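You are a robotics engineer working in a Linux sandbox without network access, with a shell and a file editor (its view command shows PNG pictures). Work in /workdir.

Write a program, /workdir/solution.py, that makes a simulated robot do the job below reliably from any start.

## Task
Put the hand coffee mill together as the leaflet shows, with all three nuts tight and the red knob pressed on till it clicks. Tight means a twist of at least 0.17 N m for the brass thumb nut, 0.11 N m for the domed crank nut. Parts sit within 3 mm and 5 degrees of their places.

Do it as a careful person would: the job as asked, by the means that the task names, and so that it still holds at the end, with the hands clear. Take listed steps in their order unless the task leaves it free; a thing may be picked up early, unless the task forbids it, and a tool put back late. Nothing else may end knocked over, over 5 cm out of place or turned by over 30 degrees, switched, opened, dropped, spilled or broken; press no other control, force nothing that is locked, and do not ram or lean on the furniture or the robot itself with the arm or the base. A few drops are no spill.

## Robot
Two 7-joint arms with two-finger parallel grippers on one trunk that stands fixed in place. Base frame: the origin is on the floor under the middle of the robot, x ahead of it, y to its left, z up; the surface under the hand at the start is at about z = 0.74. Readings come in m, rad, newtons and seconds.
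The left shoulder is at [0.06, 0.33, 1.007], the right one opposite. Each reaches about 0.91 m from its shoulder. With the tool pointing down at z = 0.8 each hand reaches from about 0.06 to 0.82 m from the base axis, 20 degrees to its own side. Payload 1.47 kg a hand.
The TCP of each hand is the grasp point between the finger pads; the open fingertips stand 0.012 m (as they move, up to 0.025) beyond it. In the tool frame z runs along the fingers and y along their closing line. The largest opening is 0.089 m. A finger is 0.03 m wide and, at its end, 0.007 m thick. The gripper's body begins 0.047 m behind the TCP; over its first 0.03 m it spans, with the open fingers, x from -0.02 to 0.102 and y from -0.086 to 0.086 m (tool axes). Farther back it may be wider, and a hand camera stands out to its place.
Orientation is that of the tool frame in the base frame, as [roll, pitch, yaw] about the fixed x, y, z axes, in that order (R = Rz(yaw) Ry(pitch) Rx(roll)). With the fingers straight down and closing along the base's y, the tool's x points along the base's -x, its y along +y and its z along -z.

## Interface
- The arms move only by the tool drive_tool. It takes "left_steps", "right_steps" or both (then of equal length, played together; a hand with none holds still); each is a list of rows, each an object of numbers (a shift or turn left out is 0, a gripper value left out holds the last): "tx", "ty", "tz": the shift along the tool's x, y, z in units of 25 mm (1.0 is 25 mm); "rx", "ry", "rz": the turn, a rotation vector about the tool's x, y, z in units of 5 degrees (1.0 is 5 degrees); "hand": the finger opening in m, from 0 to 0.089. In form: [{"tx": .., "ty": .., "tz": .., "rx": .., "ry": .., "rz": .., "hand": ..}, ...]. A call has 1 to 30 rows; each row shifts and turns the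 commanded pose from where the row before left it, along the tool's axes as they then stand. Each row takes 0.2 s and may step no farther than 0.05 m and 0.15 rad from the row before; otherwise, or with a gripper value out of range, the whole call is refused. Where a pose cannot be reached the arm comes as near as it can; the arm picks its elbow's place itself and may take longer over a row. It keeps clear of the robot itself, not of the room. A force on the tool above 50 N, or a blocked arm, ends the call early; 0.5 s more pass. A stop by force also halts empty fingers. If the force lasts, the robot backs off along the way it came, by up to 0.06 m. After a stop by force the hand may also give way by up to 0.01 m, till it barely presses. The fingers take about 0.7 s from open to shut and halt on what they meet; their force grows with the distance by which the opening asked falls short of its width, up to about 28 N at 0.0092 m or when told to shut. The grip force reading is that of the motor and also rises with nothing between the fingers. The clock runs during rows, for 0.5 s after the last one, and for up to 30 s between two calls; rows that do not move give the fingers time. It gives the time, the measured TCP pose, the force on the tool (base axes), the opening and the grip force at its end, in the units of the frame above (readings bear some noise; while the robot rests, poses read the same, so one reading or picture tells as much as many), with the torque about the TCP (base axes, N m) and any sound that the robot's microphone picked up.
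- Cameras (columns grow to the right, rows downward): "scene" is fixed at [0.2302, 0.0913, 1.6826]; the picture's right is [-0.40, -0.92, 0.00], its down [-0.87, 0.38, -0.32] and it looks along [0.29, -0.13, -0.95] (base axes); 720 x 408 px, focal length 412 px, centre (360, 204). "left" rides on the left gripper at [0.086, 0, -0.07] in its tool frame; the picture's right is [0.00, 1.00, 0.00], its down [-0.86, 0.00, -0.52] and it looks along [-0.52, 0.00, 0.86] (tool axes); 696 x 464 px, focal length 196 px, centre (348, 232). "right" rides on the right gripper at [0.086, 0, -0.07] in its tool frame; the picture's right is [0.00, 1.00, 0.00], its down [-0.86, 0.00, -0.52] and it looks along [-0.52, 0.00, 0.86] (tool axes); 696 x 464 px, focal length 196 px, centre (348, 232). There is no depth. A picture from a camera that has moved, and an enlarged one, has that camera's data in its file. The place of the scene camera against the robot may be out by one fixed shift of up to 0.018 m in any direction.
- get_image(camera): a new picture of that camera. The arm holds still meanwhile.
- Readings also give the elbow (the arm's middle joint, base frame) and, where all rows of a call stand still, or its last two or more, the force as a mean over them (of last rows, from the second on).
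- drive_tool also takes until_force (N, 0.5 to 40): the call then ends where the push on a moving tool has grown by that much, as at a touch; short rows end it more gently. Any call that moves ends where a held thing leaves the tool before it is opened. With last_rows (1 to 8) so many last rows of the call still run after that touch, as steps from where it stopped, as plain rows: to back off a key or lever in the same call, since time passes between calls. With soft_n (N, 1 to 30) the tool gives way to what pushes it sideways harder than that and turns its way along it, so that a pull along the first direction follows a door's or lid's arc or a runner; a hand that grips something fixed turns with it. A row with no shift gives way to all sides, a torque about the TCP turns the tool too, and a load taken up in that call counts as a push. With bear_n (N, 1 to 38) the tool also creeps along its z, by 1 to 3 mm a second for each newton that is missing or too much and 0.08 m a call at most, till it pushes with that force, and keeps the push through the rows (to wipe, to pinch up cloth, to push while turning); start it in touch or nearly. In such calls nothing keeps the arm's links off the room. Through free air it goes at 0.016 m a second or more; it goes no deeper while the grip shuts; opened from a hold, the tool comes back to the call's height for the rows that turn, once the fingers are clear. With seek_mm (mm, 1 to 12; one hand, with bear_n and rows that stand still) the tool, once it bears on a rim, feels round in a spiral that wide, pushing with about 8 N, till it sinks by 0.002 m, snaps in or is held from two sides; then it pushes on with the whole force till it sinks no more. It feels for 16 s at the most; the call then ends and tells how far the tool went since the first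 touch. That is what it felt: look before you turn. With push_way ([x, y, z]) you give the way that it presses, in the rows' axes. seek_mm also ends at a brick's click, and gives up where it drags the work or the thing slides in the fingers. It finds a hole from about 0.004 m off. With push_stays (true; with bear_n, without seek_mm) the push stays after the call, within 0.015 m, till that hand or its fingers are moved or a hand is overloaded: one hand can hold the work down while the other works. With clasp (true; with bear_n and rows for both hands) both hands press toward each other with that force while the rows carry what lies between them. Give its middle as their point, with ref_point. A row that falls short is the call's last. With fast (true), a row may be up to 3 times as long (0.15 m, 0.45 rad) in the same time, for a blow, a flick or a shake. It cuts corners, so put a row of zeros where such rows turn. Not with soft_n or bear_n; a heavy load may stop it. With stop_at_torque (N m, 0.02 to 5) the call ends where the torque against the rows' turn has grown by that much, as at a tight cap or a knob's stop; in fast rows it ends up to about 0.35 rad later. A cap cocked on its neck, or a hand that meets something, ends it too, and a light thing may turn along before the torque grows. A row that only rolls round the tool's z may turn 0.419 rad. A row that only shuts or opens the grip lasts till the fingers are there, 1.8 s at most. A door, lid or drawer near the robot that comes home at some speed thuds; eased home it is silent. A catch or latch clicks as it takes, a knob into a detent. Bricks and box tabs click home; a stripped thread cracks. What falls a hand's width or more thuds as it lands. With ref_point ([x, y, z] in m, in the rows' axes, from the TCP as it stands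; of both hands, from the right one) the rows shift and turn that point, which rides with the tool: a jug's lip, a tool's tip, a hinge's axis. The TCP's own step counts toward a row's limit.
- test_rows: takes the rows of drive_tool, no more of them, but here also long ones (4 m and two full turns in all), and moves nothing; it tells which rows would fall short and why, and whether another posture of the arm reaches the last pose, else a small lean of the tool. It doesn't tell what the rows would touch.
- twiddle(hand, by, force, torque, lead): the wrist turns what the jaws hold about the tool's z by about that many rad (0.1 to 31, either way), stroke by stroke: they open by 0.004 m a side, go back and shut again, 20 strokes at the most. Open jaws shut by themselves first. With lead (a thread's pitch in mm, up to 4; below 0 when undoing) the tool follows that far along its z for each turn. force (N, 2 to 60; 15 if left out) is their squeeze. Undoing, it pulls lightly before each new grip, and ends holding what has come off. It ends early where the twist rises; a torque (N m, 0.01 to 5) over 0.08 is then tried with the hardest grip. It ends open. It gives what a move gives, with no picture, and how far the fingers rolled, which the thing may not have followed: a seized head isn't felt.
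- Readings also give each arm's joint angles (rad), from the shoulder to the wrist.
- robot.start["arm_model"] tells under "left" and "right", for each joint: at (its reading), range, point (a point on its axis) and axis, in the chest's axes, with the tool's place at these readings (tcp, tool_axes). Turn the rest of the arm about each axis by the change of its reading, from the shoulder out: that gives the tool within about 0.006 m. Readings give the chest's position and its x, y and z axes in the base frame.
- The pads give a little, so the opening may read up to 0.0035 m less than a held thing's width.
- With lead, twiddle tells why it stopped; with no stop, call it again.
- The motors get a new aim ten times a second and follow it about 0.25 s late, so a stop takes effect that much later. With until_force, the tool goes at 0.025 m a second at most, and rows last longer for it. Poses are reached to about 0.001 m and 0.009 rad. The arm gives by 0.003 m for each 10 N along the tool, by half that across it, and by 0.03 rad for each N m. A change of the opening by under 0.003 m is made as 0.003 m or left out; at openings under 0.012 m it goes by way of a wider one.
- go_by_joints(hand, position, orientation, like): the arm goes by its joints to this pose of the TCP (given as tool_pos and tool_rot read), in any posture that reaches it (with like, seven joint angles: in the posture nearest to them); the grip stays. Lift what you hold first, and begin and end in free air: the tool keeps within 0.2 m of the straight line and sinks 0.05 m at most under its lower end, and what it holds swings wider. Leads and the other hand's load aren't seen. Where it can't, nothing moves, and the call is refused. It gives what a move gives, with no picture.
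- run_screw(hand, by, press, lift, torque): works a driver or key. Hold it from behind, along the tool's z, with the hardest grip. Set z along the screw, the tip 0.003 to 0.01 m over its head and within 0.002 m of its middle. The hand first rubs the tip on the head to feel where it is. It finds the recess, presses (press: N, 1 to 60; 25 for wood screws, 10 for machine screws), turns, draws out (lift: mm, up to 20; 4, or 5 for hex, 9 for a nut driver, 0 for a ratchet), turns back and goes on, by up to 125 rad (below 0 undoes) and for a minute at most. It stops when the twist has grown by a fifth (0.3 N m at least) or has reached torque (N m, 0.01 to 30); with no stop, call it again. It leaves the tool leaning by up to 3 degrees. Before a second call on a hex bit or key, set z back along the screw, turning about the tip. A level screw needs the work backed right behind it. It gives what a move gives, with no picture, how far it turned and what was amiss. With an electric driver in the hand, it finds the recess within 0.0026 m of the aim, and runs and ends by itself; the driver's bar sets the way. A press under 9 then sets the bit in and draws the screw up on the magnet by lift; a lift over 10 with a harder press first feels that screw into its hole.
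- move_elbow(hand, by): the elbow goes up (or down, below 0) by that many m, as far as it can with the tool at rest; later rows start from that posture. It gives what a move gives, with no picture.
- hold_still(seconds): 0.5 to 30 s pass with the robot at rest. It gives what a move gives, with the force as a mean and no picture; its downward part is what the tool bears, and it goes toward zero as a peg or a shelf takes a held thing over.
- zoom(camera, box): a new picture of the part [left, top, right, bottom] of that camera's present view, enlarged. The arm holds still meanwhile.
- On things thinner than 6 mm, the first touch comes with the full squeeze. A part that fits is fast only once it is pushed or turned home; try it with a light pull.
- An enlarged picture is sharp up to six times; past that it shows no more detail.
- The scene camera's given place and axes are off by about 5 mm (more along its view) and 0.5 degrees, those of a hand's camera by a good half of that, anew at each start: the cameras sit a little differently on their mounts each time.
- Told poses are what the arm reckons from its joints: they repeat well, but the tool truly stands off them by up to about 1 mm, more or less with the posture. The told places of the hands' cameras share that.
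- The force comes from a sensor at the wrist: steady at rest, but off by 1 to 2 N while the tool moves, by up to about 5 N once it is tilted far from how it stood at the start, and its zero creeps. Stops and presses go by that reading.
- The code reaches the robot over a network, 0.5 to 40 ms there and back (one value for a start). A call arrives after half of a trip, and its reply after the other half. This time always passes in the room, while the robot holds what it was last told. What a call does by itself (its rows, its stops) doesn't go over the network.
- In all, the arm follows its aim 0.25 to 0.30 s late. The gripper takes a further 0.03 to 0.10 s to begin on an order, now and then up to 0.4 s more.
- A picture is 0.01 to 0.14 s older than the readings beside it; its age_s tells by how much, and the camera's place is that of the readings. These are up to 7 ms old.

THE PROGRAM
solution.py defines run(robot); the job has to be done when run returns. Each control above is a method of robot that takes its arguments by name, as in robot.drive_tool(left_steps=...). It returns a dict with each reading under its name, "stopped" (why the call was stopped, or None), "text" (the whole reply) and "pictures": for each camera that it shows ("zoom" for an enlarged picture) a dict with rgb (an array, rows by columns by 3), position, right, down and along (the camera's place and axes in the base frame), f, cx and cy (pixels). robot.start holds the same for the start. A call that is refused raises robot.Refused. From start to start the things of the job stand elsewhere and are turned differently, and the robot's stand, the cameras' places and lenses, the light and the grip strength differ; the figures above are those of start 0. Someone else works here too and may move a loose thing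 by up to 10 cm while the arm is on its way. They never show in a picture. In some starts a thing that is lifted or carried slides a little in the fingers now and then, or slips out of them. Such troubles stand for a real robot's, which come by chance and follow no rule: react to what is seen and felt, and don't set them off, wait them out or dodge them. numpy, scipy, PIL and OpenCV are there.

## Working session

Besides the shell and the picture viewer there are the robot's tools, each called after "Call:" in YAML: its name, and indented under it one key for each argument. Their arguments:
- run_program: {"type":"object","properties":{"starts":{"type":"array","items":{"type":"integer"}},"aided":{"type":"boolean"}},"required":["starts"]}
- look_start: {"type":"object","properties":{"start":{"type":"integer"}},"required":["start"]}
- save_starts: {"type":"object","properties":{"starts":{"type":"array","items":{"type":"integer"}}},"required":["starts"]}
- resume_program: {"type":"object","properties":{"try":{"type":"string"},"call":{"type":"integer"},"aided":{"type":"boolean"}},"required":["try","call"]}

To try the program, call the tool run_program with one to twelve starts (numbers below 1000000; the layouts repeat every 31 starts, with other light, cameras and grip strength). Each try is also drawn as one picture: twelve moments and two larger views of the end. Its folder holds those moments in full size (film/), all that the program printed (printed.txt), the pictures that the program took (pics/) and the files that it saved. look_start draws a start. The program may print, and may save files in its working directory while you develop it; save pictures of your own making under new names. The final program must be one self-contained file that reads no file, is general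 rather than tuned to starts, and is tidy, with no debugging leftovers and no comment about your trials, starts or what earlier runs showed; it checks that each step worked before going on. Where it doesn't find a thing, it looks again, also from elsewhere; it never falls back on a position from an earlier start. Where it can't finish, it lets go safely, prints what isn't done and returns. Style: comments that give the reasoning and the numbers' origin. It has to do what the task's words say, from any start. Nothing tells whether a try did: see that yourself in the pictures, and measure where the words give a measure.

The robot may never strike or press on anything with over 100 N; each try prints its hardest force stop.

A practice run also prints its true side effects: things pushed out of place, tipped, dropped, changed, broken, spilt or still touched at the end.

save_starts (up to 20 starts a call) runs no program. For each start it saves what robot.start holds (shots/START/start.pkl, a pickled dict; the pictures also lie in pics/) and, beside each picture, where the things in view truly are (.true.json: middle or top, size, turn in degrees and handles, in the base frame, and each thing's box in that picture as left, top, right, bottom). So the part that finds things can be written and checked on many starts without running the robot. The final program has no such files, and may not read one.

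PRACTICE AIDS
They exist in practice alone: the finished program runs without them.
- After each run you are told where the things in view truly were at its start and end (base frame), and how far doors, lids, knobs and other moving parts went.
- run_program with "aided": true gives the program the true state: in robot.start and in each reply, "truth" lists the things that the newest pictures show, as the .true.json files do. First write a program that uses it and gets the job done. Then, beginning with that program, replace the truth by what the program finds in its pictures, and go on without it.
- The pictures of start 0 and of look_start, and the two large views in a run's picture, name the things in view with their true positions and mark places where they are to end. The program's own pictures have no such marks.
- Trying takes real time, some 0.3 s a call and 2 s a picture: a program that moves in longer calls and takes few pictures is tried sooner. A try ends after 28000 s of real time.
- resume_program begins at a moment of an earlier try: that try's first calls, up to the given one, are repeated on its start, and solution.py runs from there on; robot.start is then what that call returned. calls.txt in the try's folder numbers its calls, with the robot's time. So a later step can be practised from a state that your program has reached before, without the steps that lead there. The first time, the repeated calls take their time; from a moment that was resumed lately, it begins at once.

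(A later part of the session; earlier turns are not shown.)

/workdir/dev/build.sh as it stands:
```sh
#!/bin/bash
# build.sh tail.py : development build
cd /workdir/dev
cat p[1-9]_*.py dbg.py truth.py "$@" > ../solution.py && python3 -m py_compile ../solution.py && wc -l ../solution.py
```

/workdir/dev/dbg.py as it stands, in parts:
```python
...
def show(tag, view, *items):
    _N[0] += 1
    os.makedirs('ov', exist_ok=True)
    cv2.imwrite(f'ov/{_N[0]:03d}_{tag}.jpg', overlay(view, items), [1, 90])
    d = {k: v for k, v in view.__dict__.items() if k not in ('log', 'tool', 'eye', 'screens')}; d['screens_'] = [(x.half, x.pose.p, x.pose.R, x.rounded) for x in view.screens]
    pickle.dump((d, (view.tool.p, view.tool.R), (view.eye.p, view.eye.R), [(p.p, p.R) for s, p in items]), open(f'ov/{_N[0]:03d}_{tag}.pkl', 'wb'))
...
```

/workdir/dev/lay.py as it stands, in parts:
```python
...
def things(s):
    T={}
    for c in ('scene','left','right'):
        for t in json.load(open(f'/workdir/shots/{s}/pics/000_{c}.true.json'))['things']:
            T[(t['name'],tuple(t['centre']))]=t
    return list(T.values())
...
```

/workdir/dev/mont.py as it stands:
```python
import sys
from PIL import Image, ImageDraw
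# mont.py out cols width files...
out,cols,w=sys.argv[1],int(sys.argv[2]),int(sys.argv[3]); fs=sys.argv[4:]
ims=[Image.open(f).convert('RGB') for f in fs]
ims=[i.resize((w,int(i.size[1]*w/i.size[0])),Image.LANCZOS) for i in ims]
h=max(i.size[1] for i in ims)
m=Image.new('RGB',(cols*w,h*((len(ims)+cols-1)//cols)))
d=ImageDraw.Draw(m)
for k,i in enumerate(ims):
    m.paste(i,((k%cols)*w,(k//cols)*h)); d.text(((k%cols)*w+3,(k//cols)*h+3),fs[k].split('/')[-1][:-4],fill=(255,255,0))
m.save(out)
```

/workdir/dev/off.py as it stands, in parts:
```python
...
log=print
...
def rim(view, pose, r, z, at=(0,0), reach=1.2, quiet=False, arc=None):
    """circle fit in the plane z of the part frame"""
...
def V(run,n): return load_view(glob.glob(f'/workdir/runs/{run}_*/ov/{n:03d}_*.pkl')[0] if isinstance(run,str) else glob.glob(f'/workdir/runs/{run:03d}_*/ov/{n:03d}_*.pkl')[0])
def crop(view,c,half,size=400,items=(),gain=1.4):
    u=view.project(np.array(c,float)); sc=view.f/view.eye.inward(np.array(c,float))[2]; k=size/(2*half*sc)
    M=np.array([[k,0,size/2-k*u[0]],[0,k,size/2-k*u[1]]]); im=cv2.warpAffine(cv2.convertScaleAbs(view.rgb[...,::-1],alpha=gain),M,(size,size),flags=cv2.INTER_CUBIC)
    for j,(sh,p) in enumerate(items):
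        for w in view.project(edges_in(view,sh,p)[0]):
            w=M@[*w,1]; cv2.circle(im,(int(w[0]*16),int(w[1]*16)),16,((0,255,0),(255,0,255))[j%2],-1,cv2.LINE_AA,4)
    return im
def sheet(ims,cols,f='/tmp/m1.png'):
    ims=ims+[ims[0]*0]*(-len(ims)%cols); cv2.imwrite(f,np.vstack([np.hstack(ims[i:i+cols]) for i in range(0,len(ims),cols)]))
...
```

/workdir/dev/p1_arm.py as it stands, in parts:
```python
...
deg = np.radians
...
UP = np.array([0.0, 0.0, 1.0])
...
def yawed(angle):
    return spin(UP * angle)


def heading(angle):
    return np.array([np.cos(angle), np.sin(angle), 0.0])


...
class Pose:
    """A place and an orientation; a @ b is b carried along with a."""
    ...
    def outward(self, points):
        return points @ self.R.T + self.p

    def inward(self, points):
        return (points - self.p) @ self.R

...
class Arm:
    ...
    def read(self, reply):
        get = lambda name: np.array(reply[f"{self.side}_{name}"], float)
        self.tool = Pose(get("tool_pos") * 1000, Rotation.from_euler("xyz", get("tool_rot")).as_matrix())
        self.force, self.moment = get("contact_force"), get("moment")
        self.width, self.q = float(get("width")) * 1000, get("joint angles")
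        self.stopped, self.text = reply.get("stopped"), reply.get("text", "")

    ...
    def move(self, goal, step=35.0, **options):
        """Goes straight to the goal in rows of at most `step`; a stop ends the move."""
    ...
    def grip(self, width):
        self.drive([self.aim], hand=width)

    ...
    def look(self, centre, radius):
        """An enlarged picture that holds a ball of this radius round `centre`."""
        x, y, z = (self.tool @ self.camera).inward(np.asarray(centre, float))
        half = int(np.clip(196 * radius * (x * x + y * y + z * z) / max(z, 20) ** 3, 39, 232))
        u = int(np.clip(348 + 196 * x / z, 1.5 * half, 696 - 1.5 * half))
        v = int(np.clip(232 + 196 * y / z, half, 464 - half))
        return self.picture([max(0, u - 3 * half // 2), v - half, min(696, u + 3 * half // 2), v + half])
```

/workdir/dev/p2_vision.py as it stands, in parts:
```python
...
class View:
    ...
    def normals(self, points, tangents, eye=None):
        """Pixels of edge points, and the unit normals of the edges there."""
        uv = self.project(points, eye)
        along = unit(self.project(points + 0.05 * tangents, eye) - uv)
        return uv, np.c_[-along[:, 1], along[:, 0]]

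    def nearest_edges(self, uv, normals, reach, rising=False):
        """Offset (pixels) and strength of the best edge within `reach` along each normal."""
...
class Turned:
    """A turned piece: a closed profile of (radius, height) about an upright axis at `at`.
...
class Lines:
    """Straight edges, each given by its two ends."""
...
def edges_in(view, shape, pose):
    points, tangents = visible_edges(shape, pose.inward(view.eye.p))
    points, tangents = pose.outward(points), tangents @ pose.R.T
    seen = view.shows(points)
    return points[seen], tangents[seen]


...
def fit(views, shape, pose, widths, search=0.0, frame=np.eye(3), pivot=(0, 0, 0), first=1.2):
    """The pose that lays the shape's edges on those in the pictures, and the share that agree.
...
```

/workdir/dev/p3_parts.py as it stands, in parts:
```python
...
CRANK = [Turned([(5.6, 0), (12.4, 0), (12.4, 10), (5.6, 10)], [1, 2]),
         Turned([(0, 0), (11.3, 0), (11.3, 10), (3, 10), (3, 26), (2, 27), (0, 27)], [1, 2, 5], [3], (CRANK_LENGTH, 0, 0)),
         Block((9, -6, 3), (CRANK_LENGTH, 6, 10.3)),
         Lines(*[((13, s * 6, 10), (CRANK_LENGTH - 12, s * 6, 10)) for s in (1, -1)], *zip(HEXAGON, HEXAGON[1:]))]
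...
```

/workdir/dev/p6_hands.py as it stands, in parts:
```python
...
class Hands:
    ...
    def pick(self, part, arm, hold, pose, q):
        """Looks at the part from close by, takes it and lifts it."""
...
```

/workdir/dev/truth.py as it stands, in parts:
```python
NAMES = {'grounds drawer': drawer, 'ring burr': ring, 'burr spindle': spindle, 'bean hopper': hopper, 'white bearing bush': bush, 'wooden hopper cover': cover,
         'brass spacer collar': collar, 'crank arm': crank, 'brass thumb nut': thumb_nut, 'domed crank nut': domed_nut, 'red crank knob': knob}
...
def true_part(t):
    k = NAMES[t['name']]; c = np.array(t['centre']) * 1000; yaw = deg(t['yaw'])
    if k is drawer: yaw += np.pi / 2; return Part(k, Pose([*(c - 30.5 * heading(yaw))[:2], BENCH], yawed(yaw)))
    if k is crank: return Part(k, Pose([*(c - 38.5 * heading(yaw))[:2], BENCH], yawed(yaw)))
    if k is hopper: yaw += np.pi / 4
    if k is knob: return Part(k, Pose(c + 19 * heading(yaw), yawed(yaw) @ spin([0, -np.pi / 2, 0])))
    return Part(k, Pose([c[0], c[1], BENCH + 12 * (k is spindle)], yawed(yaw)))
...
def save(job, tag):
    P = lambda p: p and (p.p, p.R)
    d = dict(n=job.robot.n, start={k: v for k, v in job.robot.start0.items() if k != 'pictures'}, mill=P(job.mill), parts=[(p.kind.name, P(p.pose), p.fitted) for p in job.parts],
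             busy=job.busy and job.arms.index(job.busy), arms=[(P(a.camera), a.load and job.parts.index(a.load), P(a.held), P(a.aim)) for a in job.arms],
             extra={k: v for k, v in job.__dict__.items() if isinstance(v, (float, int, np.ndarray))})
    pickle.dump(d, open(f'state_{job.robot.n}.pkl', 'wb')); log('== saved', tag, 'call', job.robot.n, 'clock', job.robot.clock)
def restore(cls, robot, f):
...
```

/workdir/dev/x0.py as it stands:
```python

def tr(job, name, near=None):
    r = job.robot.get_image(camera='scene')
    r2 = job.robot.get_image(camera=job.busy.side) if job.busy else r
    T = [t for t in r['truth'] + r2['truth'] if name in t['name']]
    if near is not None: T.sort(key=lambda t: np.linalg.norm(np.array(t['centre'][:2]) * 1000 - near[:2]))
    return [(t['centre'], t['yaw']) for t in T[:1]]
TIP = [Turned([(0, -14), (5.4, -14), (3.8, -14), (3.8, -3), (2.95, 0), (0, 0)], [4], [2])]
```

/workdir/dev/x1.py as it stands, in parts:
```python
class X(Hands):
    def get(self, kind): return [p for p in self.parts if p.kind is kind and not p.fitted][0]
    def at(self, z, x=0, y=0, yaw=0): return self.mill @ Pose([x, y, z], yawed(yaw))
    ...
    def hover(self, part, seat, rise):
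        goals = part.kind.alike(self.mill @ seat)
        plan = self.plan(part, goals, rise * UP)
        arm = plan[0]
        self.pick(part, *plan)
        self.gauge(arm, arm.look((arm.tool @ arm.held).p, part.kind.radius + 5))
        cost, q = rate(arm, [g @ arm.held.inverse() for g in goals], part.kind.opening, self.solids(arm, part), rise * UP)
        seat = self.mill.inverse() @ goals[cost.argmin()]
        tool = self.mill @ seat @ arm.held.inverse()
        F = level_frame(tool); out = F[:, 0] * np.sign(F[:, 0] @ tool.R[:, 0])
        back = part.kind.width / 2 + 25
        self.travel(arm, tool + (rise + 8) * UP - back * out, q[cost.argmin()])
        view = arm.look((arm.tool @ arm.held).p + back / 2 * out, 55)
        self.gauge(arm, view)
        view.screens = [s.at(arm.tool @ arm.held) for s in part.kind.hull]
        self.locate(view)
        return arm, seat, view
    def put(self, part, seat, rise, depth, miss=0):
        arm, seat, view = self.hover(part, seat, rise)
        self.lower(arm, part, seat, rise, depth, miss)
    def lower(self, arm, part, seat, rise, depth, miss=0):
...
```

Call:
resume_program:
  try: "022_start0"
  call: 279
  aided: true

```text
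start 0: the program crashed; ended at 534 s after 50 calls; force stops 0; side effects: none; picture: runs/024_start0/film.png
truly, at the start (base frame, m): grounds drawer middle [0.565, 0.121, 0.759], turned -101.0 degrees; ring burr middle [0.43, -0.003, 0.752], turned 39.0 degrees; burr spindle middle [0.743, -0.24, 0.816], turned -90.0 degrees; bean hopper middle [0.632, -0.179, 0.765], turned -48.0 degrees; white bearing bush middle [0.414, -0.152, 0.751], turned -171.0 degrees; wooden hopper cover middle [0.706, 0.134, 0.745], turned -4.0 degrees; brass spacer collar middle [0.464, 0.169, 0.745], turned 39.0 degrees; crank arm middle [0.343, 0.128, 0.753], turned -159.0 degrees; brass thumb nut middle [0.544, 0.039, 0.749], turned -114.0 degrees; brass thumb nut middle [0.491, -0.143, 0.749], turned -144.0 degrees; domed crank nut middle [0.493, 0.041, 0.751], turned -115.0 degrees; red crank knob middle [0.659, -0.299, 0.754], turned 169.0 degrees; black handwheel middle [0.498, 0.248, 0.746], turned -90.0 degrees; black handwheel middle [0.574, 0.248, 0.746], turned -90.0 degrees; black handwheel middle [0.65, 0.248, 0.746], turned -90.0 degrees; coffee mill box middle [0.66, -0.035, 0.791], turned -90.0 degrees
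truly, at the end (base frame, m): grounds drawer middle [0.565, 0.121, 0.759], turned -101.0 degrees; burr spindle middle [0.667, -0.038, 0.86], turned -76.0 degrees; bean hopper middle [0.667, -0.039, 0.85], turned -91.0 degrees; white bearing bush middle [0.667, -0.038, 0.877], turned 170.0 degrees; wooden hopper cover middle [0.666, -0.038, 0.88], turned -33.0 degrees; brass spacer collar middle [0.402, 0.094, 0.745], turned 37.0 degrees; crank arm middle [0.343, 0.128, 0.753], turned -159.0 degrees; brass thumb nut middle [0.62, 0.012, 0.84], turned 149.0 degrees; brass thumb nut middle [0.714, -0.089, 0.84], turned 37.0 degrees; domed crank nut middle [0.493, 0.041, 0.751], turned -115.0 degrees; red crank knob middle [0.659, -0.299, 0.754], turned 169.0 degrees; black handwheel middle [0.498, 0.248, 0.746], turned -90.0 degrees; black handwheel middle [0.574, 0.248, 0.746], turned -90.0 degrees; black handwheel middle [0.65, 0.248, 0.746], turned -90.0 degrees; blue index cap middle [0.462, 0.428, 0.747], turned -90.0 degrees; orange sealing ring middle [0.733, 0.242, 0.744], turned -90.0 degrees
Traceback (most recent call last):
  File "solution.py", line 1057, in run
    job.put(job.get(collar), Pose([0, 0, 149.3]), 43, 35)
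    ~~~~~~~^^^^^^^^^^^^^^^^^^^^^^^^^^^^^^^^^^^^^^^^^^^^^^
  File "solution.py", line 1022, in put
    arm, seat, view = self.hover(part, seat, rise)
                      ~~~~~~~~~~^^^^^^^^^^^^^^^^^^
  File "solution.py", line 1008, in hover
    self.pick(part, *plan)
    ~~~~~~~~~^^^^^^^^^^^^^
  File "solution.py", line 867, in pick
    raise Trouble(f"the fingers did not close on the {kind.name}")
<run_path>.Trouble: the fingers did not close on the collar
```

```bash
cd /workdir; cat runs/024_start0/log.txt | cut -c1-420; ls runs/024_start0/ov | grep jpg | tr '\n' ' '
```

```text
plan bush 9.838187030595257 ('left', np.float64(29.999999999999993), np.float64(-6.00000000000001))
   #280 t447.8 r go_by 0  p[ 309.3 -400.4 1069.9] F[-0.1, 0.0, 0.5] M[0.01, 0.01, -0.03] w32.5
   #281 t452.5 l go_by 0  p[ 409.3 -150.8  840.6] F[0.4, 0.5, 0.5] M[-0.04, 0.07, -0.06] w34.3
   #282 t454.0 l drive 1  p[ 408.  -151.3  840.4] F[0.4, 0.2, 0.7] M[-0.01, 0.1, -0.04] w34.3
look bush [ 415.1  -152.64  740.  ] [ 1.1  -0.64  0.  ] 0.0 0.9566145
   #284 t455.1 l drive 1  p[ 409.4 -152.6  831. ] F[0.3, 0.2, 0.5] M[-0.02, 0.07, -0.04] w34.3
   #285 t457.8 l drive 11 {'until_force': 6} p[ 409.9 -152.2  779.8] F[0.5, 0.2, 0.7] M[-0.02, 0.1, -0.05] w34.3
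   #286 t459.0 l drive 1  p[ 410.  -152.1  779.8] F[0.4, 0.1, 0.6] M[0.0, 0.09, -0.04] w23.6
   #287 t460.5 l drive 5  p[ 409.  -151.   839.5] F[0.0, 0.0, 0.2] M[0.01, 0.02, -0.03] w23.6
gauge bush [ 0.16 -0.01 -0.05] [  0.35 -10.38  -0.  ] 0.916942
   #289 t464.1 l go_by 0  p[632.4 -15.  979.8] F[0.1, 0.1, 0.8] M[0.03, 0.07, -0.03] w23.6
gauge bush [ 0.01 -0.06 -0.16] [-1.06  2.58  0.  ] 0.900349
mill [668.17 -39.35 740.  ] [ 0.17 -1.35  0.  ] -1.9809411369453476 0.5014448
   #291 t467.1 l drive 2  p[663.7 -36.8 972.8] F[0.3, 0.2, 0.7] M[0.0, 0.08, -0.06] w23.6
   #292 t468.1 l drive 2 {'until_force': 5} p[663.2 -36.7 967.2] F[0.2, 0.1, 0.6] M[0.01, 0.08, -0.04] w23.6
== saved above bush call 292 clock 468.1
   #293 t474.6 l drive 30 {'until_force': 3} p[663.2 -36.7 907.9] F[0.0, 0.0, 0.6] M[0.03, 0.04, -0.02] w23.6
   #294 t476.0 l drive 3 {'until_force': 3} p[663.3 -36.8 905.7] F[-0.2, 0.1, 0.9] M[0.05, 0.05, -0.02] w23.6 stopped in row 3 (left hand): TOUCH
seat bush [ -0.34  -0.32 125.75] [-0.35 -0.3  -0.55]
   #295 t476.9 l drive 1  p[663.3 -36.8 905.6] F[0.0, -0.1, 0.6] M[0.04, 0.04, -0.02] w34.0
   #296 t478.7 l drive 6  p[663.2 -36.8 981.4] F[-0.1, 0.0, 0.7] M[0.03, 0.02, -0.02] w34.0
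after [ -0.49  -0.11 127.11] 0.8449641
== saved bush call 297 clock 478.7
[([0.667, -0.038, 0.877], 163.0)] [([0.667, -0.038, 0.86], -76.0)]
plan cover 4.424167262181209 ('left', np.float64(29.999999999999993), np.float64(-4.0))
   #302 t482.2 l go_by 0  p[ 650.3  -29.1 1030. ] F[0.1, 0.1, 0.6] M[0.02, 0.04, -0.03] w34.0
   #303 t484.4 l go_by 0  p[702.8 133.1 829.1] F[0.3, 0.0, 0.4] M[0.02, 0.06, -0.03] w34.0
   #304 t486.4 l drive 1  p[702.1 134.6 827.9] F[0.2, 0.0, 0.5] M[0.02, 0.07, -0.03] w70.0
look cover [707.6  133.45 740.  ] [ 1.6  -0.55  0.  ] 0.0 0.94569683
   #306 t487.6 l drive 1  p[704.4 133.8 819.1] F[0.3, 0.1, 0.3] M[-0.01, 0.07, -0.04] w70.0
   #307 t490.4 l drive 11 {'until_force': 6} p[703.8 133.5 767.3] F[0.2, 0.1, 0.6] M[0.0, 0.07, -0.03] w70.0
   #308 t491.8 l drive 1  p[703.8 133.5 767.4] F[0.2, 0.0, 0.4] M[0.01, 0.06, -0.03] w60.0
   #309 t493.4 l drive 5  p[703.5 133.9 827.1] F[0.3, 0.2, 0.0] M[-0.01, 0.05, -0.05] w60.0
gauge cover [-0.08 -0.02  0.28] [-0.5   3.58  0.  ] 0.8956583
   #311 t496.1 l go_by 0  p[618.4  -8.9 967.9] F[0.4, -0.1, 0.4] M[0.04, 0.07, -0.03] w60.0
gauge cover [ 0.06 -0.   -0.05] [-0.43 -5.41 -0.  ] 0.79097724
mill [667.94 -39.8  740.  ] [-0.23 -0.44 -0.  ] -1.8775367199158686 0.52539223
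   #313 t499.0 l drive 2  p[665.7 -38.2 958.9] F[-0.1, 0.1, 0.1] M[-0.01, 0.01, -0.02] w60.0
   #314 t499.9 l drive 2 {'until_force': 5} p[666.2 -37.7 954. ] F[0.0, -0.3, 0.3] M[0.06, 0.02, 0.0] w60.0
== saved above cover call 314 clock 499.9
   #315 t505.1 l drive 28 {'until_force': 3} p[665.6 -37.7 914.1] F[-0.2, -0.1, 0.3] M[0.05, 0.03, -0.01] w60.0 stopped in row 23 (left hand): TOUCH
seat cover [  0.9    0.08 146.93] [ 0.91  0.05 11.93]
   #316 t516.7 l drive 3 {'bear_n': 8, 'seek_mm': 4, 'push_way': [-0.5, -0.0, 0.87]} p[665.5 -37.7 896.9] F[0.5, -0.7, 1.2] M[0.06, 0.01, 0.01] w60.0 the left tool went since the first touch: [-0.001, 0.0001, -0.0051] stopped in row 3 (left hand): it sank and bears again, or is held from two sides; the commanded pose is now the measured one
seat cover [  1.05  -0.3  129.79] [ 1.04 -0.34 -5.21]
   #317 t517.6 l drive 1  p[665.4 -37.7 896.7] F[0.1, 0.0, 0.6] M[0.03, 0.05, -0.02] w70.0
   #318 t519.2 l drive 5  p[665.4 -37.8 963.3] F[0.0, -0.1, 0.6] M[0.04, 0.03, -0.02] w70.0
after [ -0.75   0.79 135.61] 0.64032674
== saved cover call 319 clock 519.2
[([0.666, -0.038, 0.88], -33.0)]
plan collar 5.13858021652991 ('right', np.float64(29.999999999999993), np.float64(8.999999999999966))
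   #322 t523.8 l go_by 0  p[ 309.3  399.9 1070. ] F[0.0, -0.1, 0.6] M[0.03, 0.02, -0.02] w70.0
   #323 t527.4 r go_by 0  p[448.8 156.8 881.7] F[-0.3, 0.0, 0.4] M[0.0, 0.01, -0.01] w32.5
   #324 t528.3 r go_by 0  p[458.1 168.1 832. ] F[-0.4, -0.2, 0.2] M[0.01, -0.01, -0.01] w32.5
   #325 t529.3 r drive 1  p[459.2 167.9 831.4] F[-0.3, -0.3, 0.7] M[0.03, 0.03, 0.0] w41.1
look collar [465.28 170.9  740.  ] [ 1.28  1.9  -0.  ] 0.0 0.49246728
   #327 t530.4 r drive 1  p[460.  170.2 821.8] F[0.2, -0.4, 0.6] M[0.04, 0.09, 0.02] w41.1
   #328 t533.0 r drive 10 {'until_force': 6} p[459.4 170.1 771.8] F[-0.3, -0.1, 0.5] M[-0.01, 0.01, -0.01] w41.1
   #329 t534.1 r drive 1  p[459.4 170.1 771.8] F[-0.3, -0.3, 0.5] M[0.01, 0.01, -0.01] w0.0
001_look.jpg 002_held.jpg 003_held.jpg 004_mill.jpg 005_after.jpg 006_look.jpg 007_held.jpg 008_held.jpg 009_mill.jpg 010_after.jpg 011_look.jpg 
```

```bash
cd /workdir; python3 dev/mont.py /tmp/m1.png 2 700 runs/024_start0/ov/{004_mill,009_mill,010_after,011_look}.jpg
```

```text
(no output)
```

View /tmp/m1.png

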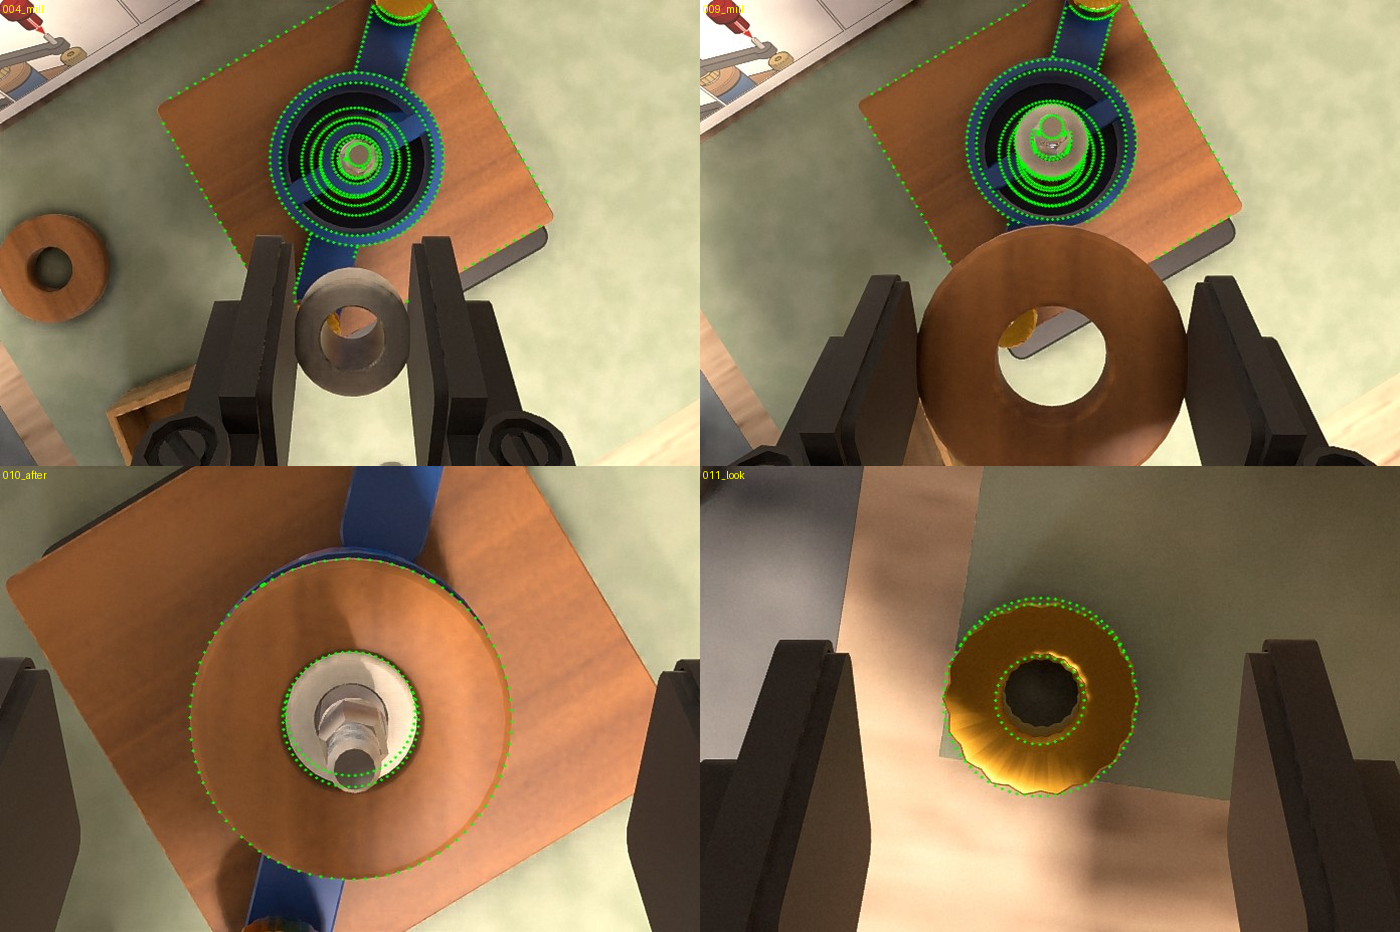

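```bash
cd /workdir; cat > /tmp/a4.py <<'EOF'
exec(open('/workdir/dev/off.py').read())
v,(p,)=V(24,11)
for r,z in ((15.7,9.5),(15.7,0),(7.2,10),(6.4,9.2),(6.4,0)): rim(v,p,r,z,reach=.6)
sheet([crop(v,p.p+10*UP,19,700),crop(V(24,10)[0],[668,-39.8,740+165],16,700)],2)
EOF
python3 /tmp/a4.py
cd dev; python3 - <<'EOF'
s=open('x1.py').read()
s=s.replace('''        plan = self.plan(part, goals, rise * UP)
        arm = plan[0]
        self.pick(part, *plan)
''','''        for k in range(2):
            plan = self.plan(part, goals, rise * UP)
            arm = plan[0]
            try:
                self.pick(part, *plan); break
            except Trouble as e:
                log('TROUBLE', e); arm.grip(part.kind.opening); arm.move(arm.aim + 150 * UP)
                T = self.robot.get_image(camera=arm.side)['truth']
                part.pose = [true_part(t) for t in T if NAMES.get(t['name']) is part.kind][0].pose
''')
open('x1.py','w').write(s)
EOF
cat > x3.py <<'EOF'

def run(robot):
    job = restore(X, robot, '/workdir/runs/024_start0/state_319.pkl')
    job.put(job.get(collar), Pose([0, 0, 149]), 43, 35)
    log(tr(job, 'collar'), tr(job, 'mill box'))
    arm = job.busy
    for dx, dz in ((0, 100), (-30, 100)):
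        arm.move(arm.aim + (job.at(184).p + [dx, 0, dz] - (arm.aim @ arm.camera).p))
        show('hex', arm.look(job.at(170).p, 18))
    part = job.get(crank)
    arm, seat, view = job.hover(part, Pose([0, 0, 159], yawed(deg(-76 + 2))), 33)
    show('hex', arm.look(job.at(170).p, 18)); show('crank', arm.look((arm.tool @ arm.held).p, 18))
    job.seat_p, job.seat_R = seat.p, seat.R
    save(job, 'crank hover')
EOF
./build.sh x0.py x1.py x3.py
```

```text
  z9.5 r 15.44 centre [ 0.1  -0.08] eye [ 34.48  -3.25 190.61] inl 0.46
  z0 r 15.63 centre [-0.15 -0.03] eye [ 34.73  -3.31 200.11] inl 0.37
  z10 r 7.36 centre [ 0.2  -0.22] eye [ 34.38  -3.12 190.11] inl 0.62
  z9.2 r 6.28 centre [ 0.21 -0.19] eye [ 34.36  -3.15 190.91] inl 0.68
  z0 r 6.22 centre [-0.1  -0.12] eye [ 34.67  -3.22 200.11] inl 0.64
1064 ../solution.py
```

View /tmp/m1.png

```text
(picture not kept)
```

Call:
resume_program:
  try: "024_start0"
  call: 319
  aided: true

```text
start 0: the program ran to its end; ended at 595 s after 48 calls; force stops 0; side effects: mill crank is still touched; picture: runs/025_start0/film.png
truly, at the start (base frame, m): grounds drawer middle [0.565, 0.121, 0.759], turned -101.0 degrees; ring burr middle [0.43, -0.003, 0.752], turned 39.0 degrees; burr spindle middle [0.743, -0.24, 0.816], turned -90.0 degrees; bean hopper middle [0.632, -0.179, 0.765], turned -48.0 degrees; white bearing bush middle [0.414, -0.152, 0.751], turned -171.0 degrees; wooden hopper cover middle [0.706, 0.134, 0.745], turned -4.0 degrees; brass spacer collar middle [0.464, 0.169, 0.745], turned 39.0 degrees; crank arm middle [0.343, 0.128, 0.753], turned -159.0 degrees; brass thumb nut middle [0.544, 0.039, 0.749], turned -114.0 degrees; brass thumb nut middle [0.491, -0.143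, 0.749], turned -144.0 degrees; domed crank nut middle [0.493, 0.041, 0.751], turned -115.0 degrees; red crank knob middle [0.659, -0.299, 0.754], turned 169.0 degrees; black handwheel middle [0.498, 0.248, 0.746], turned -90.0 degrees; black handwheel middle [0.574, 0.248, 0.746], turned -90.0 degrees; black handwheel middle [0.65, 0.248, 0.746], turned -90.0 degrees; coffee mill box middle [0.66, -0.035, 0.791], turned -90.0 degrees
truly, at the end (base frame, m): grounds drawer middle [0.565, 0.121, 0.759], turned -101.0 degrees; burr spindle middle [0.667, -0.038, 0.86], turned -76.0 degrees; bean hopper middle [0.667, -0.039, 0.85], turned -91.0 degrees; wooden hopper cover middle [0.667, -0.038, 0.88], turned -32.0 degrees; brass spacer collar middle [0.667, -0.038, 0.894], turned -107.0 degrees; crank arm middle [0.65, -0.049, 0.952], turned -76.0 degrees; brass thumb nut middle [0.62, 0.012, 0.84], turned 149.0 degrees; brass thumb nut middle [0.714, -0.089, 0.84], turned 37.0 degrees; domed crank nut middle [0.493, 0.041, 0.751], turned -115.0 degrees; red crank knob middle [0.659, -0.299, 0.754], turned 169.0 degrees; coffee mill box middle [0.659, -0.038, 0.791], turned -92.0 degrees; coffee mill leaflet middle [0.887, -0.02, 0.873], turned -90.0 degrees; spindle rest middle [0.743, -0.24, 0.753], turned -90.0 degrees; black handwheel middle [0.65, 0.248, 0.746], turned -90.0 degrees; orange sealing ring middle [0.733, 0.242, 0.744], turned -90.0 degrees; white stone filter middle [0.403, -0.532, 0.757], turned -90.0 degrees
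```

```bash
cd /workdir; cat runs/025_start0/log.txt | cut -c1-320; ls runs/025_start0/ov | grep jpg | tr '\n' ' '
```

```text
plan collar 5.263184498462671 ('right', np.float64(29.999999999999993), np.float64(8.999999999999966))
   #320 t524.4 l go_by 0  p[ 309.5  400.2 1070.2] F[-0.1, -0.2, 0.8] M[0.04, 0.04, -0.02] w70.0
   #321 t528.6 r go_by 0  p[449.8 156.1 881.6] F[0.1, 0.1, 0.4] M[-0.01, 0.05, -0.04] w32.5
   #322 t529.5 r go_by 0  p[458.8 167.9 832. ] F[-0.2, -0.2, 0.1] M[0.01, -0.01, -0.01] w32.5
   #323 t531.2 r drive 1  p[458.7 167.9 831.9] F[0.1, 0.0, 0.3] M[-0.01, 0.04, -0.02] w41.1
look collar [464.93 170.86 740.  ] [ 0.93  1.86 -0.  ] 0.0 0.50211614
   #325 t532.5 r drive 1  p[460.  170.5 821.6] F[-0.1, 0.1, 0.4] M[-0.03, 0.03, -0.02] w41.1
   #326 t535.1 r drive 10 {'until_force': 6} p[459.6 170.2 772. ] F[-0.4, -0.3, 0.5] M[0.03, 0.0, 0.02] w41.1
   #327 t536.2 r drive 1  p[459.4 170.2 771.9] F[-0.3, -0.3, 0.5] M[0.02, 0.01, 0.01] w0.0
TROUBLE the fingers did not close on the collar
   #328 t537.4 r drive 1  p[459.4 170.2 771.9] F[-0.4, -0.3, 0.5] M[0.03, 0.01, 0.01] w41.1
   #329 t539.0 r drive 5  p[458.9 169.3 921.4] F[-0.3, -0.2, 0.3] M[0.03, -0.01, -0.01] w41.1
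plan collar 5.313741164997884 ('left', np.float64(29.999999999999993), np.float64(112.0))
   #331 t543.5 r go_by 0  p[ 309.8 -399.8 1069.8] F[-0.1, 0.1, 0.4] M[-0.01, 0.01, -0.02] w41.1
   #332 t548.5 l go_by 0  p[404.   89.  831.1] F[-0.2, -0.3, 0.0] M[0.02, 0.01, -0.01] w70.0
   #333 t549.5 l drive 1  p[403.8  89.1 830.9] F[-0.1, -0.1, 0.3] M[0.0, 0.0, -0.02] w42.0
look collar [402.59  94.41 740.  ] [ 0.59  0.41 -0.  ] 0.0 0.5934232
   #335 t550.7 l drive 1  p[404.9  89.2 821.7] F[0.0, -0.3, 0.3] M[0.01, 0.01, -0.02] w42.0
   #336 t553.3 l drive 10 {'until_force': 6} p[404.6  89.1 771.5] F[-0.1, -0.1, 0.1] M[-0.01, 0.01, -0.01] w42.0
   #337 t554.4 l drive 1  p[404.4  89.2 771.3] F[-0.2, -0.3, 0.2] M[0.01, 0.0, -0.02] w30.8
   #338 t556.0 l drive 5  p[404.6  89.3 831.5] F[0.0, -0.2, -0.2] M[0.0, 0.01, -0.01] w30.8
gauge collar [ 0.52  0.08 -1.16] [0.08 6.55 0.  ] 0.63777566
   #340 t561.1 l go_by 0  p[629.6 -15.9 972.3] F[-0.1, -0.1, -0.3] M[0.03, 0.0, -0.01] w30.8
gauge collar [ 0.27 -0.03 -0.69] [-0.04 33.7   0.02] 0.55172414
mill [667.76 -39.46 740.  ] [-0.18  0.34 -0.  ] -1.901399646205489 0.64695054
   #342 t564.6 l drive 2  p[664.8 -37.6 964.5] F[-0.2, -0.3, -0.2] M[0.05, -0.01, 0.01] w30.8
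   #343 t565.6 l drive 2 {'until_force': 5} p[665.2 -37.3 960.7] F[-0.5, -0.1, -0.1] M[0.03, -0.03, 0.0] w30.8
== saved above collar call 343 clock 565.6
   #344 t570.7 l drive 21 {'until_force': 3} p[666.1 -38.  921.2] F[-0.5, 0.1, 0.9] M[0.01, -0.03, -0.01] w30.8 stopped in row 21 (left hand): TOUCH
seat collar [  1.21  -0.28 147.88] [ 1.2  -0.32 -1.12]
   #345 t571.7 l drive 1  p[666.1 -38.  921.1] F[-0.3, -0.1, 0.3] M[0.03, -0.02, 0.0] w41.1
   #346 t573.1 l drive 4  p[665.4 -37.8 973.6] F[-0.3, 0.0, 0.0] M[0.01, -0.03, -0.01] w41.1
after [ -0.56   0.35 146.58] 0.69013083
== saved collar call 347 clock 573.1
[([0.667, -0.038, 0.894], -107.0)] [([0.659, -0.038, 0.791], -92.0)]
   #352 t574.3 l drive 2  p[630.7 -17.5 923.3] F[-0.5, -0.2, 0.5] M[0.06, -0.01, 0.02] w41.1
   #354 t575.3 l drive 1  p[600.8 -17.6 923.3] F[-0.3, -0.2, 0.5] M[0.06, -0.01, 0.01] w41.1
plan crank 6.893253644069832 ('left', np.float64(29.999999999999993), np.float64(-129.00000000000003))
   #356 t580.9 l go_by 0  p[382.8 146.3 831.7] F[-1.0, -0.2, 0.3] M[0.03, -0.11, 0.07] w41.1
   #357 t581.8 l drive 1  p[382.8 146.3 831.7] F[-0.9, -0.2, 0.4] M[0.04, -0.11, 0.06] w34.3
look crank [378.38 141.56 740.  ] [-0.57 -0.24  0.  ] 0.38049099385527957 0.5513186
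   #359 t583.4 l drive 1  p[381.7 145.9 822.1] F[-0.5, -0.6, 0.2] M[0.07, -0.07, 0.01] w34.3
   #360 t586.0 l drive 10 {'until_force': 6} p[381.9 145.9 772. ] F[-0.7, -0.2, 0.6] M[0.04, -0.1, 0.05] w34.3
   #361 t587.0 l drive 1  p[381.9 146.  772. ] F[-0.8, -0.1, 0.6] M[0.04, -0.09, 0.04] w24.8
   #362 t588.5 l drive 5  p[381.8 146.4 832.3] F[-0.7, -0.2, -0.1] M[0.05, -0.11, 0.04] w24.8
gauge crank [-0.26 -0.1   0.47] [-0.25 -1.55 -9.27] 0.76748925
   #364 t592.5 l go_by 0  p[637.5  -8.5 971.9] F[-0.4, -0.2, 0.0] M[0.07, -0.03, 0.02] w24.8
gauge crank [ 0.11  0.08 -0.11] [-0.15 -6.13 -0.17] 0.6629543
mill [667.5  -39.56 740.  ] [-0.27 -0.1   0.  ] -1.9193946100799968 0.60120463
== saved crank hover call 367 clock 592.5
001_look.jpg 002_look.jpg 003_held.jpg 004_held.jpg 005_mill.jpg 006_after.jpg 007_hex.jpg 008_hex.jpg 009_look.jpg 010_held.jpg 011_held.jpg 012_mill.jpg 013_hex.jpg 014_crank.jpg 
```

```bash
cd /workdir; python3 dev/mont.py /tmp/m1.png 3 640 runs/025_start0/ov/{004_held,007_hex,008_hex,011_held,013_hex,014_crank}.jpg
```

```text
(no output)
```

View /tmp/m1.png

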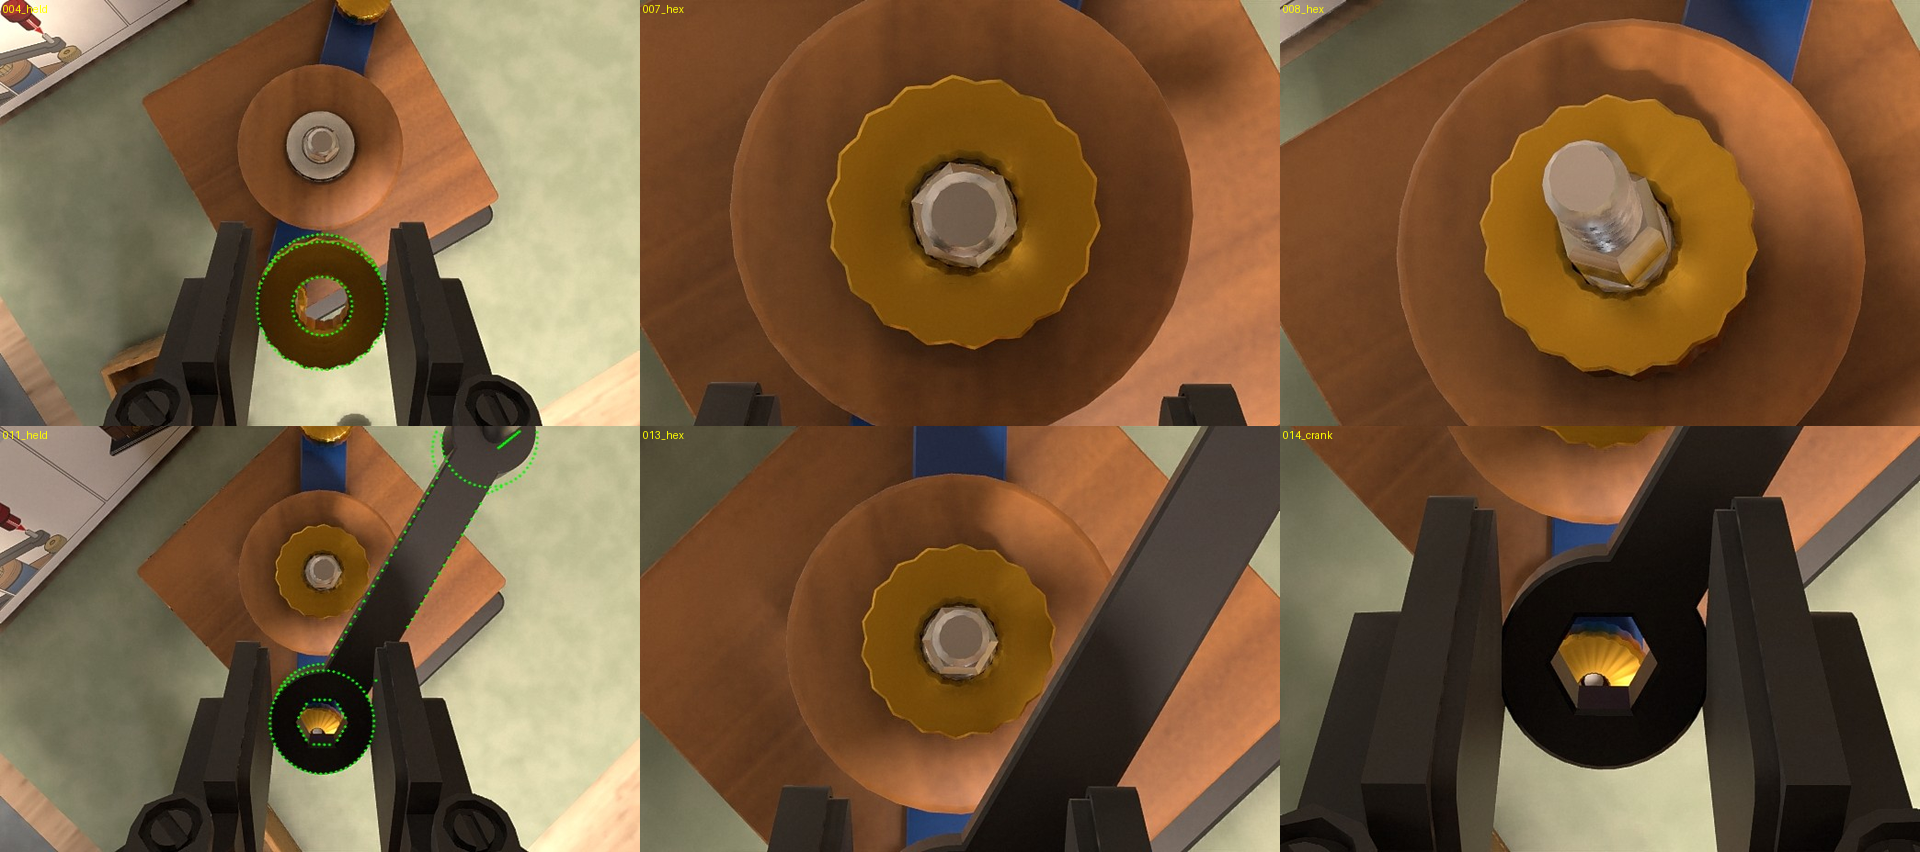

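```bash
cd /workdir; cat > /tmp/a4.py <<'EOF'
exec(open('/workdir/dev/off.py').read())
v,(p,)=V(25,10)
for r,z,at in ((12.4,10,(0,0)),(12.4,0,(0,0)),(9.5,10,(78,0)),(2,27,(78,0))): rim(v,p,r,z,at,reach=2 if at[0] else .6)
v1,(p1,)=V(25,9)
for r,z,at in ((12.4,10,(0,0)),(12.4,0,(0,0)),(9.5,10,(78,0)),(2,27,(78,0))): rim(v1,p1,r,z,at,reach=2 if at[0] else .6)
for vv,pp in ((v,p),(v1,p1)):
  for t in (1,-1):
    q,s=fit([vv],[Lines(((16,t*6,10),(64,t*6,10)))],pp,[0,3,0,0,0,0],frame=pp.R); print(t,pp.inward(q.p)[1]+t*6,s)
ims=[crop(v,p.outward(np.array([78,0,15.])),20,500,[(CRANK,p)],2),crop(v1,p1.outward(np.array([78,0,15.])),20,500,[(CRANK,p1)],2),crop(v1,p1.outward(np.array([0,0,10.])),20,500,[(CRANK,p1)],2)]
mill=Pose([667.5,-39.56,740],yawed(deg(-1.9)))
for n in (7,8,13,5):
    v=V(25,n)[0]
    c,r,e=rim(v,mill,3,184,reach=.8)
    for R in (5.8,6.0,6.2):
      sc=[]
      for a in range(60):
        H=[np.r_[c[:2],170]+R*heading(deg(a+60*k)) for k in range(7)]
        sh=[Lines(*zip(H,H[1:])),Turned([(0,170),(4,170),(4,183),(0,183)],[],at=(*c[:2],0))]
        P,T=edges_in(v,sh,mill); uv,nn=v.normals(P,T); sc.append(np.sqrt(v.nearest_edges(uv,nn,1.0)[1]).mean())
      sc=np.array(sc); print(n,R,sc.argmax()-1.9-120,sc.max().round(3),np.median(sc).round(3))
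    ims.append(crop(v,mill.outward(np.r_[c[:2],170]),8,500))
sheet(ims,4)
for s in range(16): print([(t['yaw']) for t in lay.things(s) if t['name']=='burr spindle'],end='')
EOF
python3 /tmp/a4.py
cd dev; cat > x3.py <<'EOF'

def run(robot):
    job = restore(X, robot, '/workdir/runs/025_start0/state_367.pkl')
    arm = job.busy; part = arm.load
    job.lower(arm, part, Pose(job.seat_p, job.seat_R), 33, 25)
    log(tr(job, 'crank arm'), tr(job, 'spindle'))
    job.put(job.get(domed_nut), Pose([0, 0, 169]), 24, 15)
    log(tr(job, 'domed'), tr(job, 'crank arm'))
EOF
./build.sh x0.py x1.py x3.py
```

```text
  z10 r 12.40 centre [-0.01  0.04] eye [ 28.03  16.67 124.  ] inl 0.72
  z0 r 12.34 centre [0.08 0.06] eye [ 27.94  16.65 134.  ] inl 0.23
  z10 r 9.81 centre [73.84  3.01] eye [-45.82  13.69 124.  ] inl 0.04
  z27 r 2.00 centre [78.  0.] eye [-49.98  16.7  107.  ] inl 0.00
  z10 r 12.53 centre [0.01 0.12] eye [ 27.62  16.61 184.12] inl 0.84
  z0 r 12.64 centre [-0.07 -0.23] eye [ 27.7   16.96 194.12] inl 0.21
  z10 r 9.66 centre [79.07 -0.51] eye [-51.45  17.25 184.12] inl 0.14
  z27 r 2.10 centre [77.28  1.06] eye [-49.65  15.68 167.12] inl 0.36
1 6.006301315634346 1.0
-1 -6.012765241069137 1.0
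1 5.051171023260802 1.0
-1 -6.40194631905165 0.90909094
  z184 r 3.04 centre [ 0.05 -0.08] eye [ -0.48  -0.32 100.13] inl 0.96
7 5.8 -75.9 0.348 0.143
7 6.0 -75.9 0.446 0.308
7 6.2 -82.9 0.528 0.38
  z184 r 3.17 centre [ 0.74 -0.1 ] eye [-31.02  -1.32 100.13] inl 0.69
8 5.8 -68.9 0.185 0.109
8 6.0 -82.9 0.186 0.128
8 6.2 -101.9 0.205 0.14
  z184 r 3.03 centre [ 0.12 -0.19] eye [ -2.94   4.23 150.47] inl 0.99
13 5.8 -77.9 0.403 0.193
13 6.0 -76.9 0.451 0.281
13 6.2 -85.9 0.463 0.323
  z184 r 3.01 centre [0.18 0.03] eye [ -4.41   3.26 150.48] inl 0.93
5 5.8 -77.9 0.291 0.225
5 6.0 -121.9 0.323 0.282
5 6.2 -83.9 0.364 0.322
[-90.0][-91.0][-90.0][-90.0][-90.0][-92.0][-90.0][-90.0][-90.0][-90.0][-79.0][-98.0][-90.0][-76.0][-90.0][-88.0]1058 ../solution.py
```

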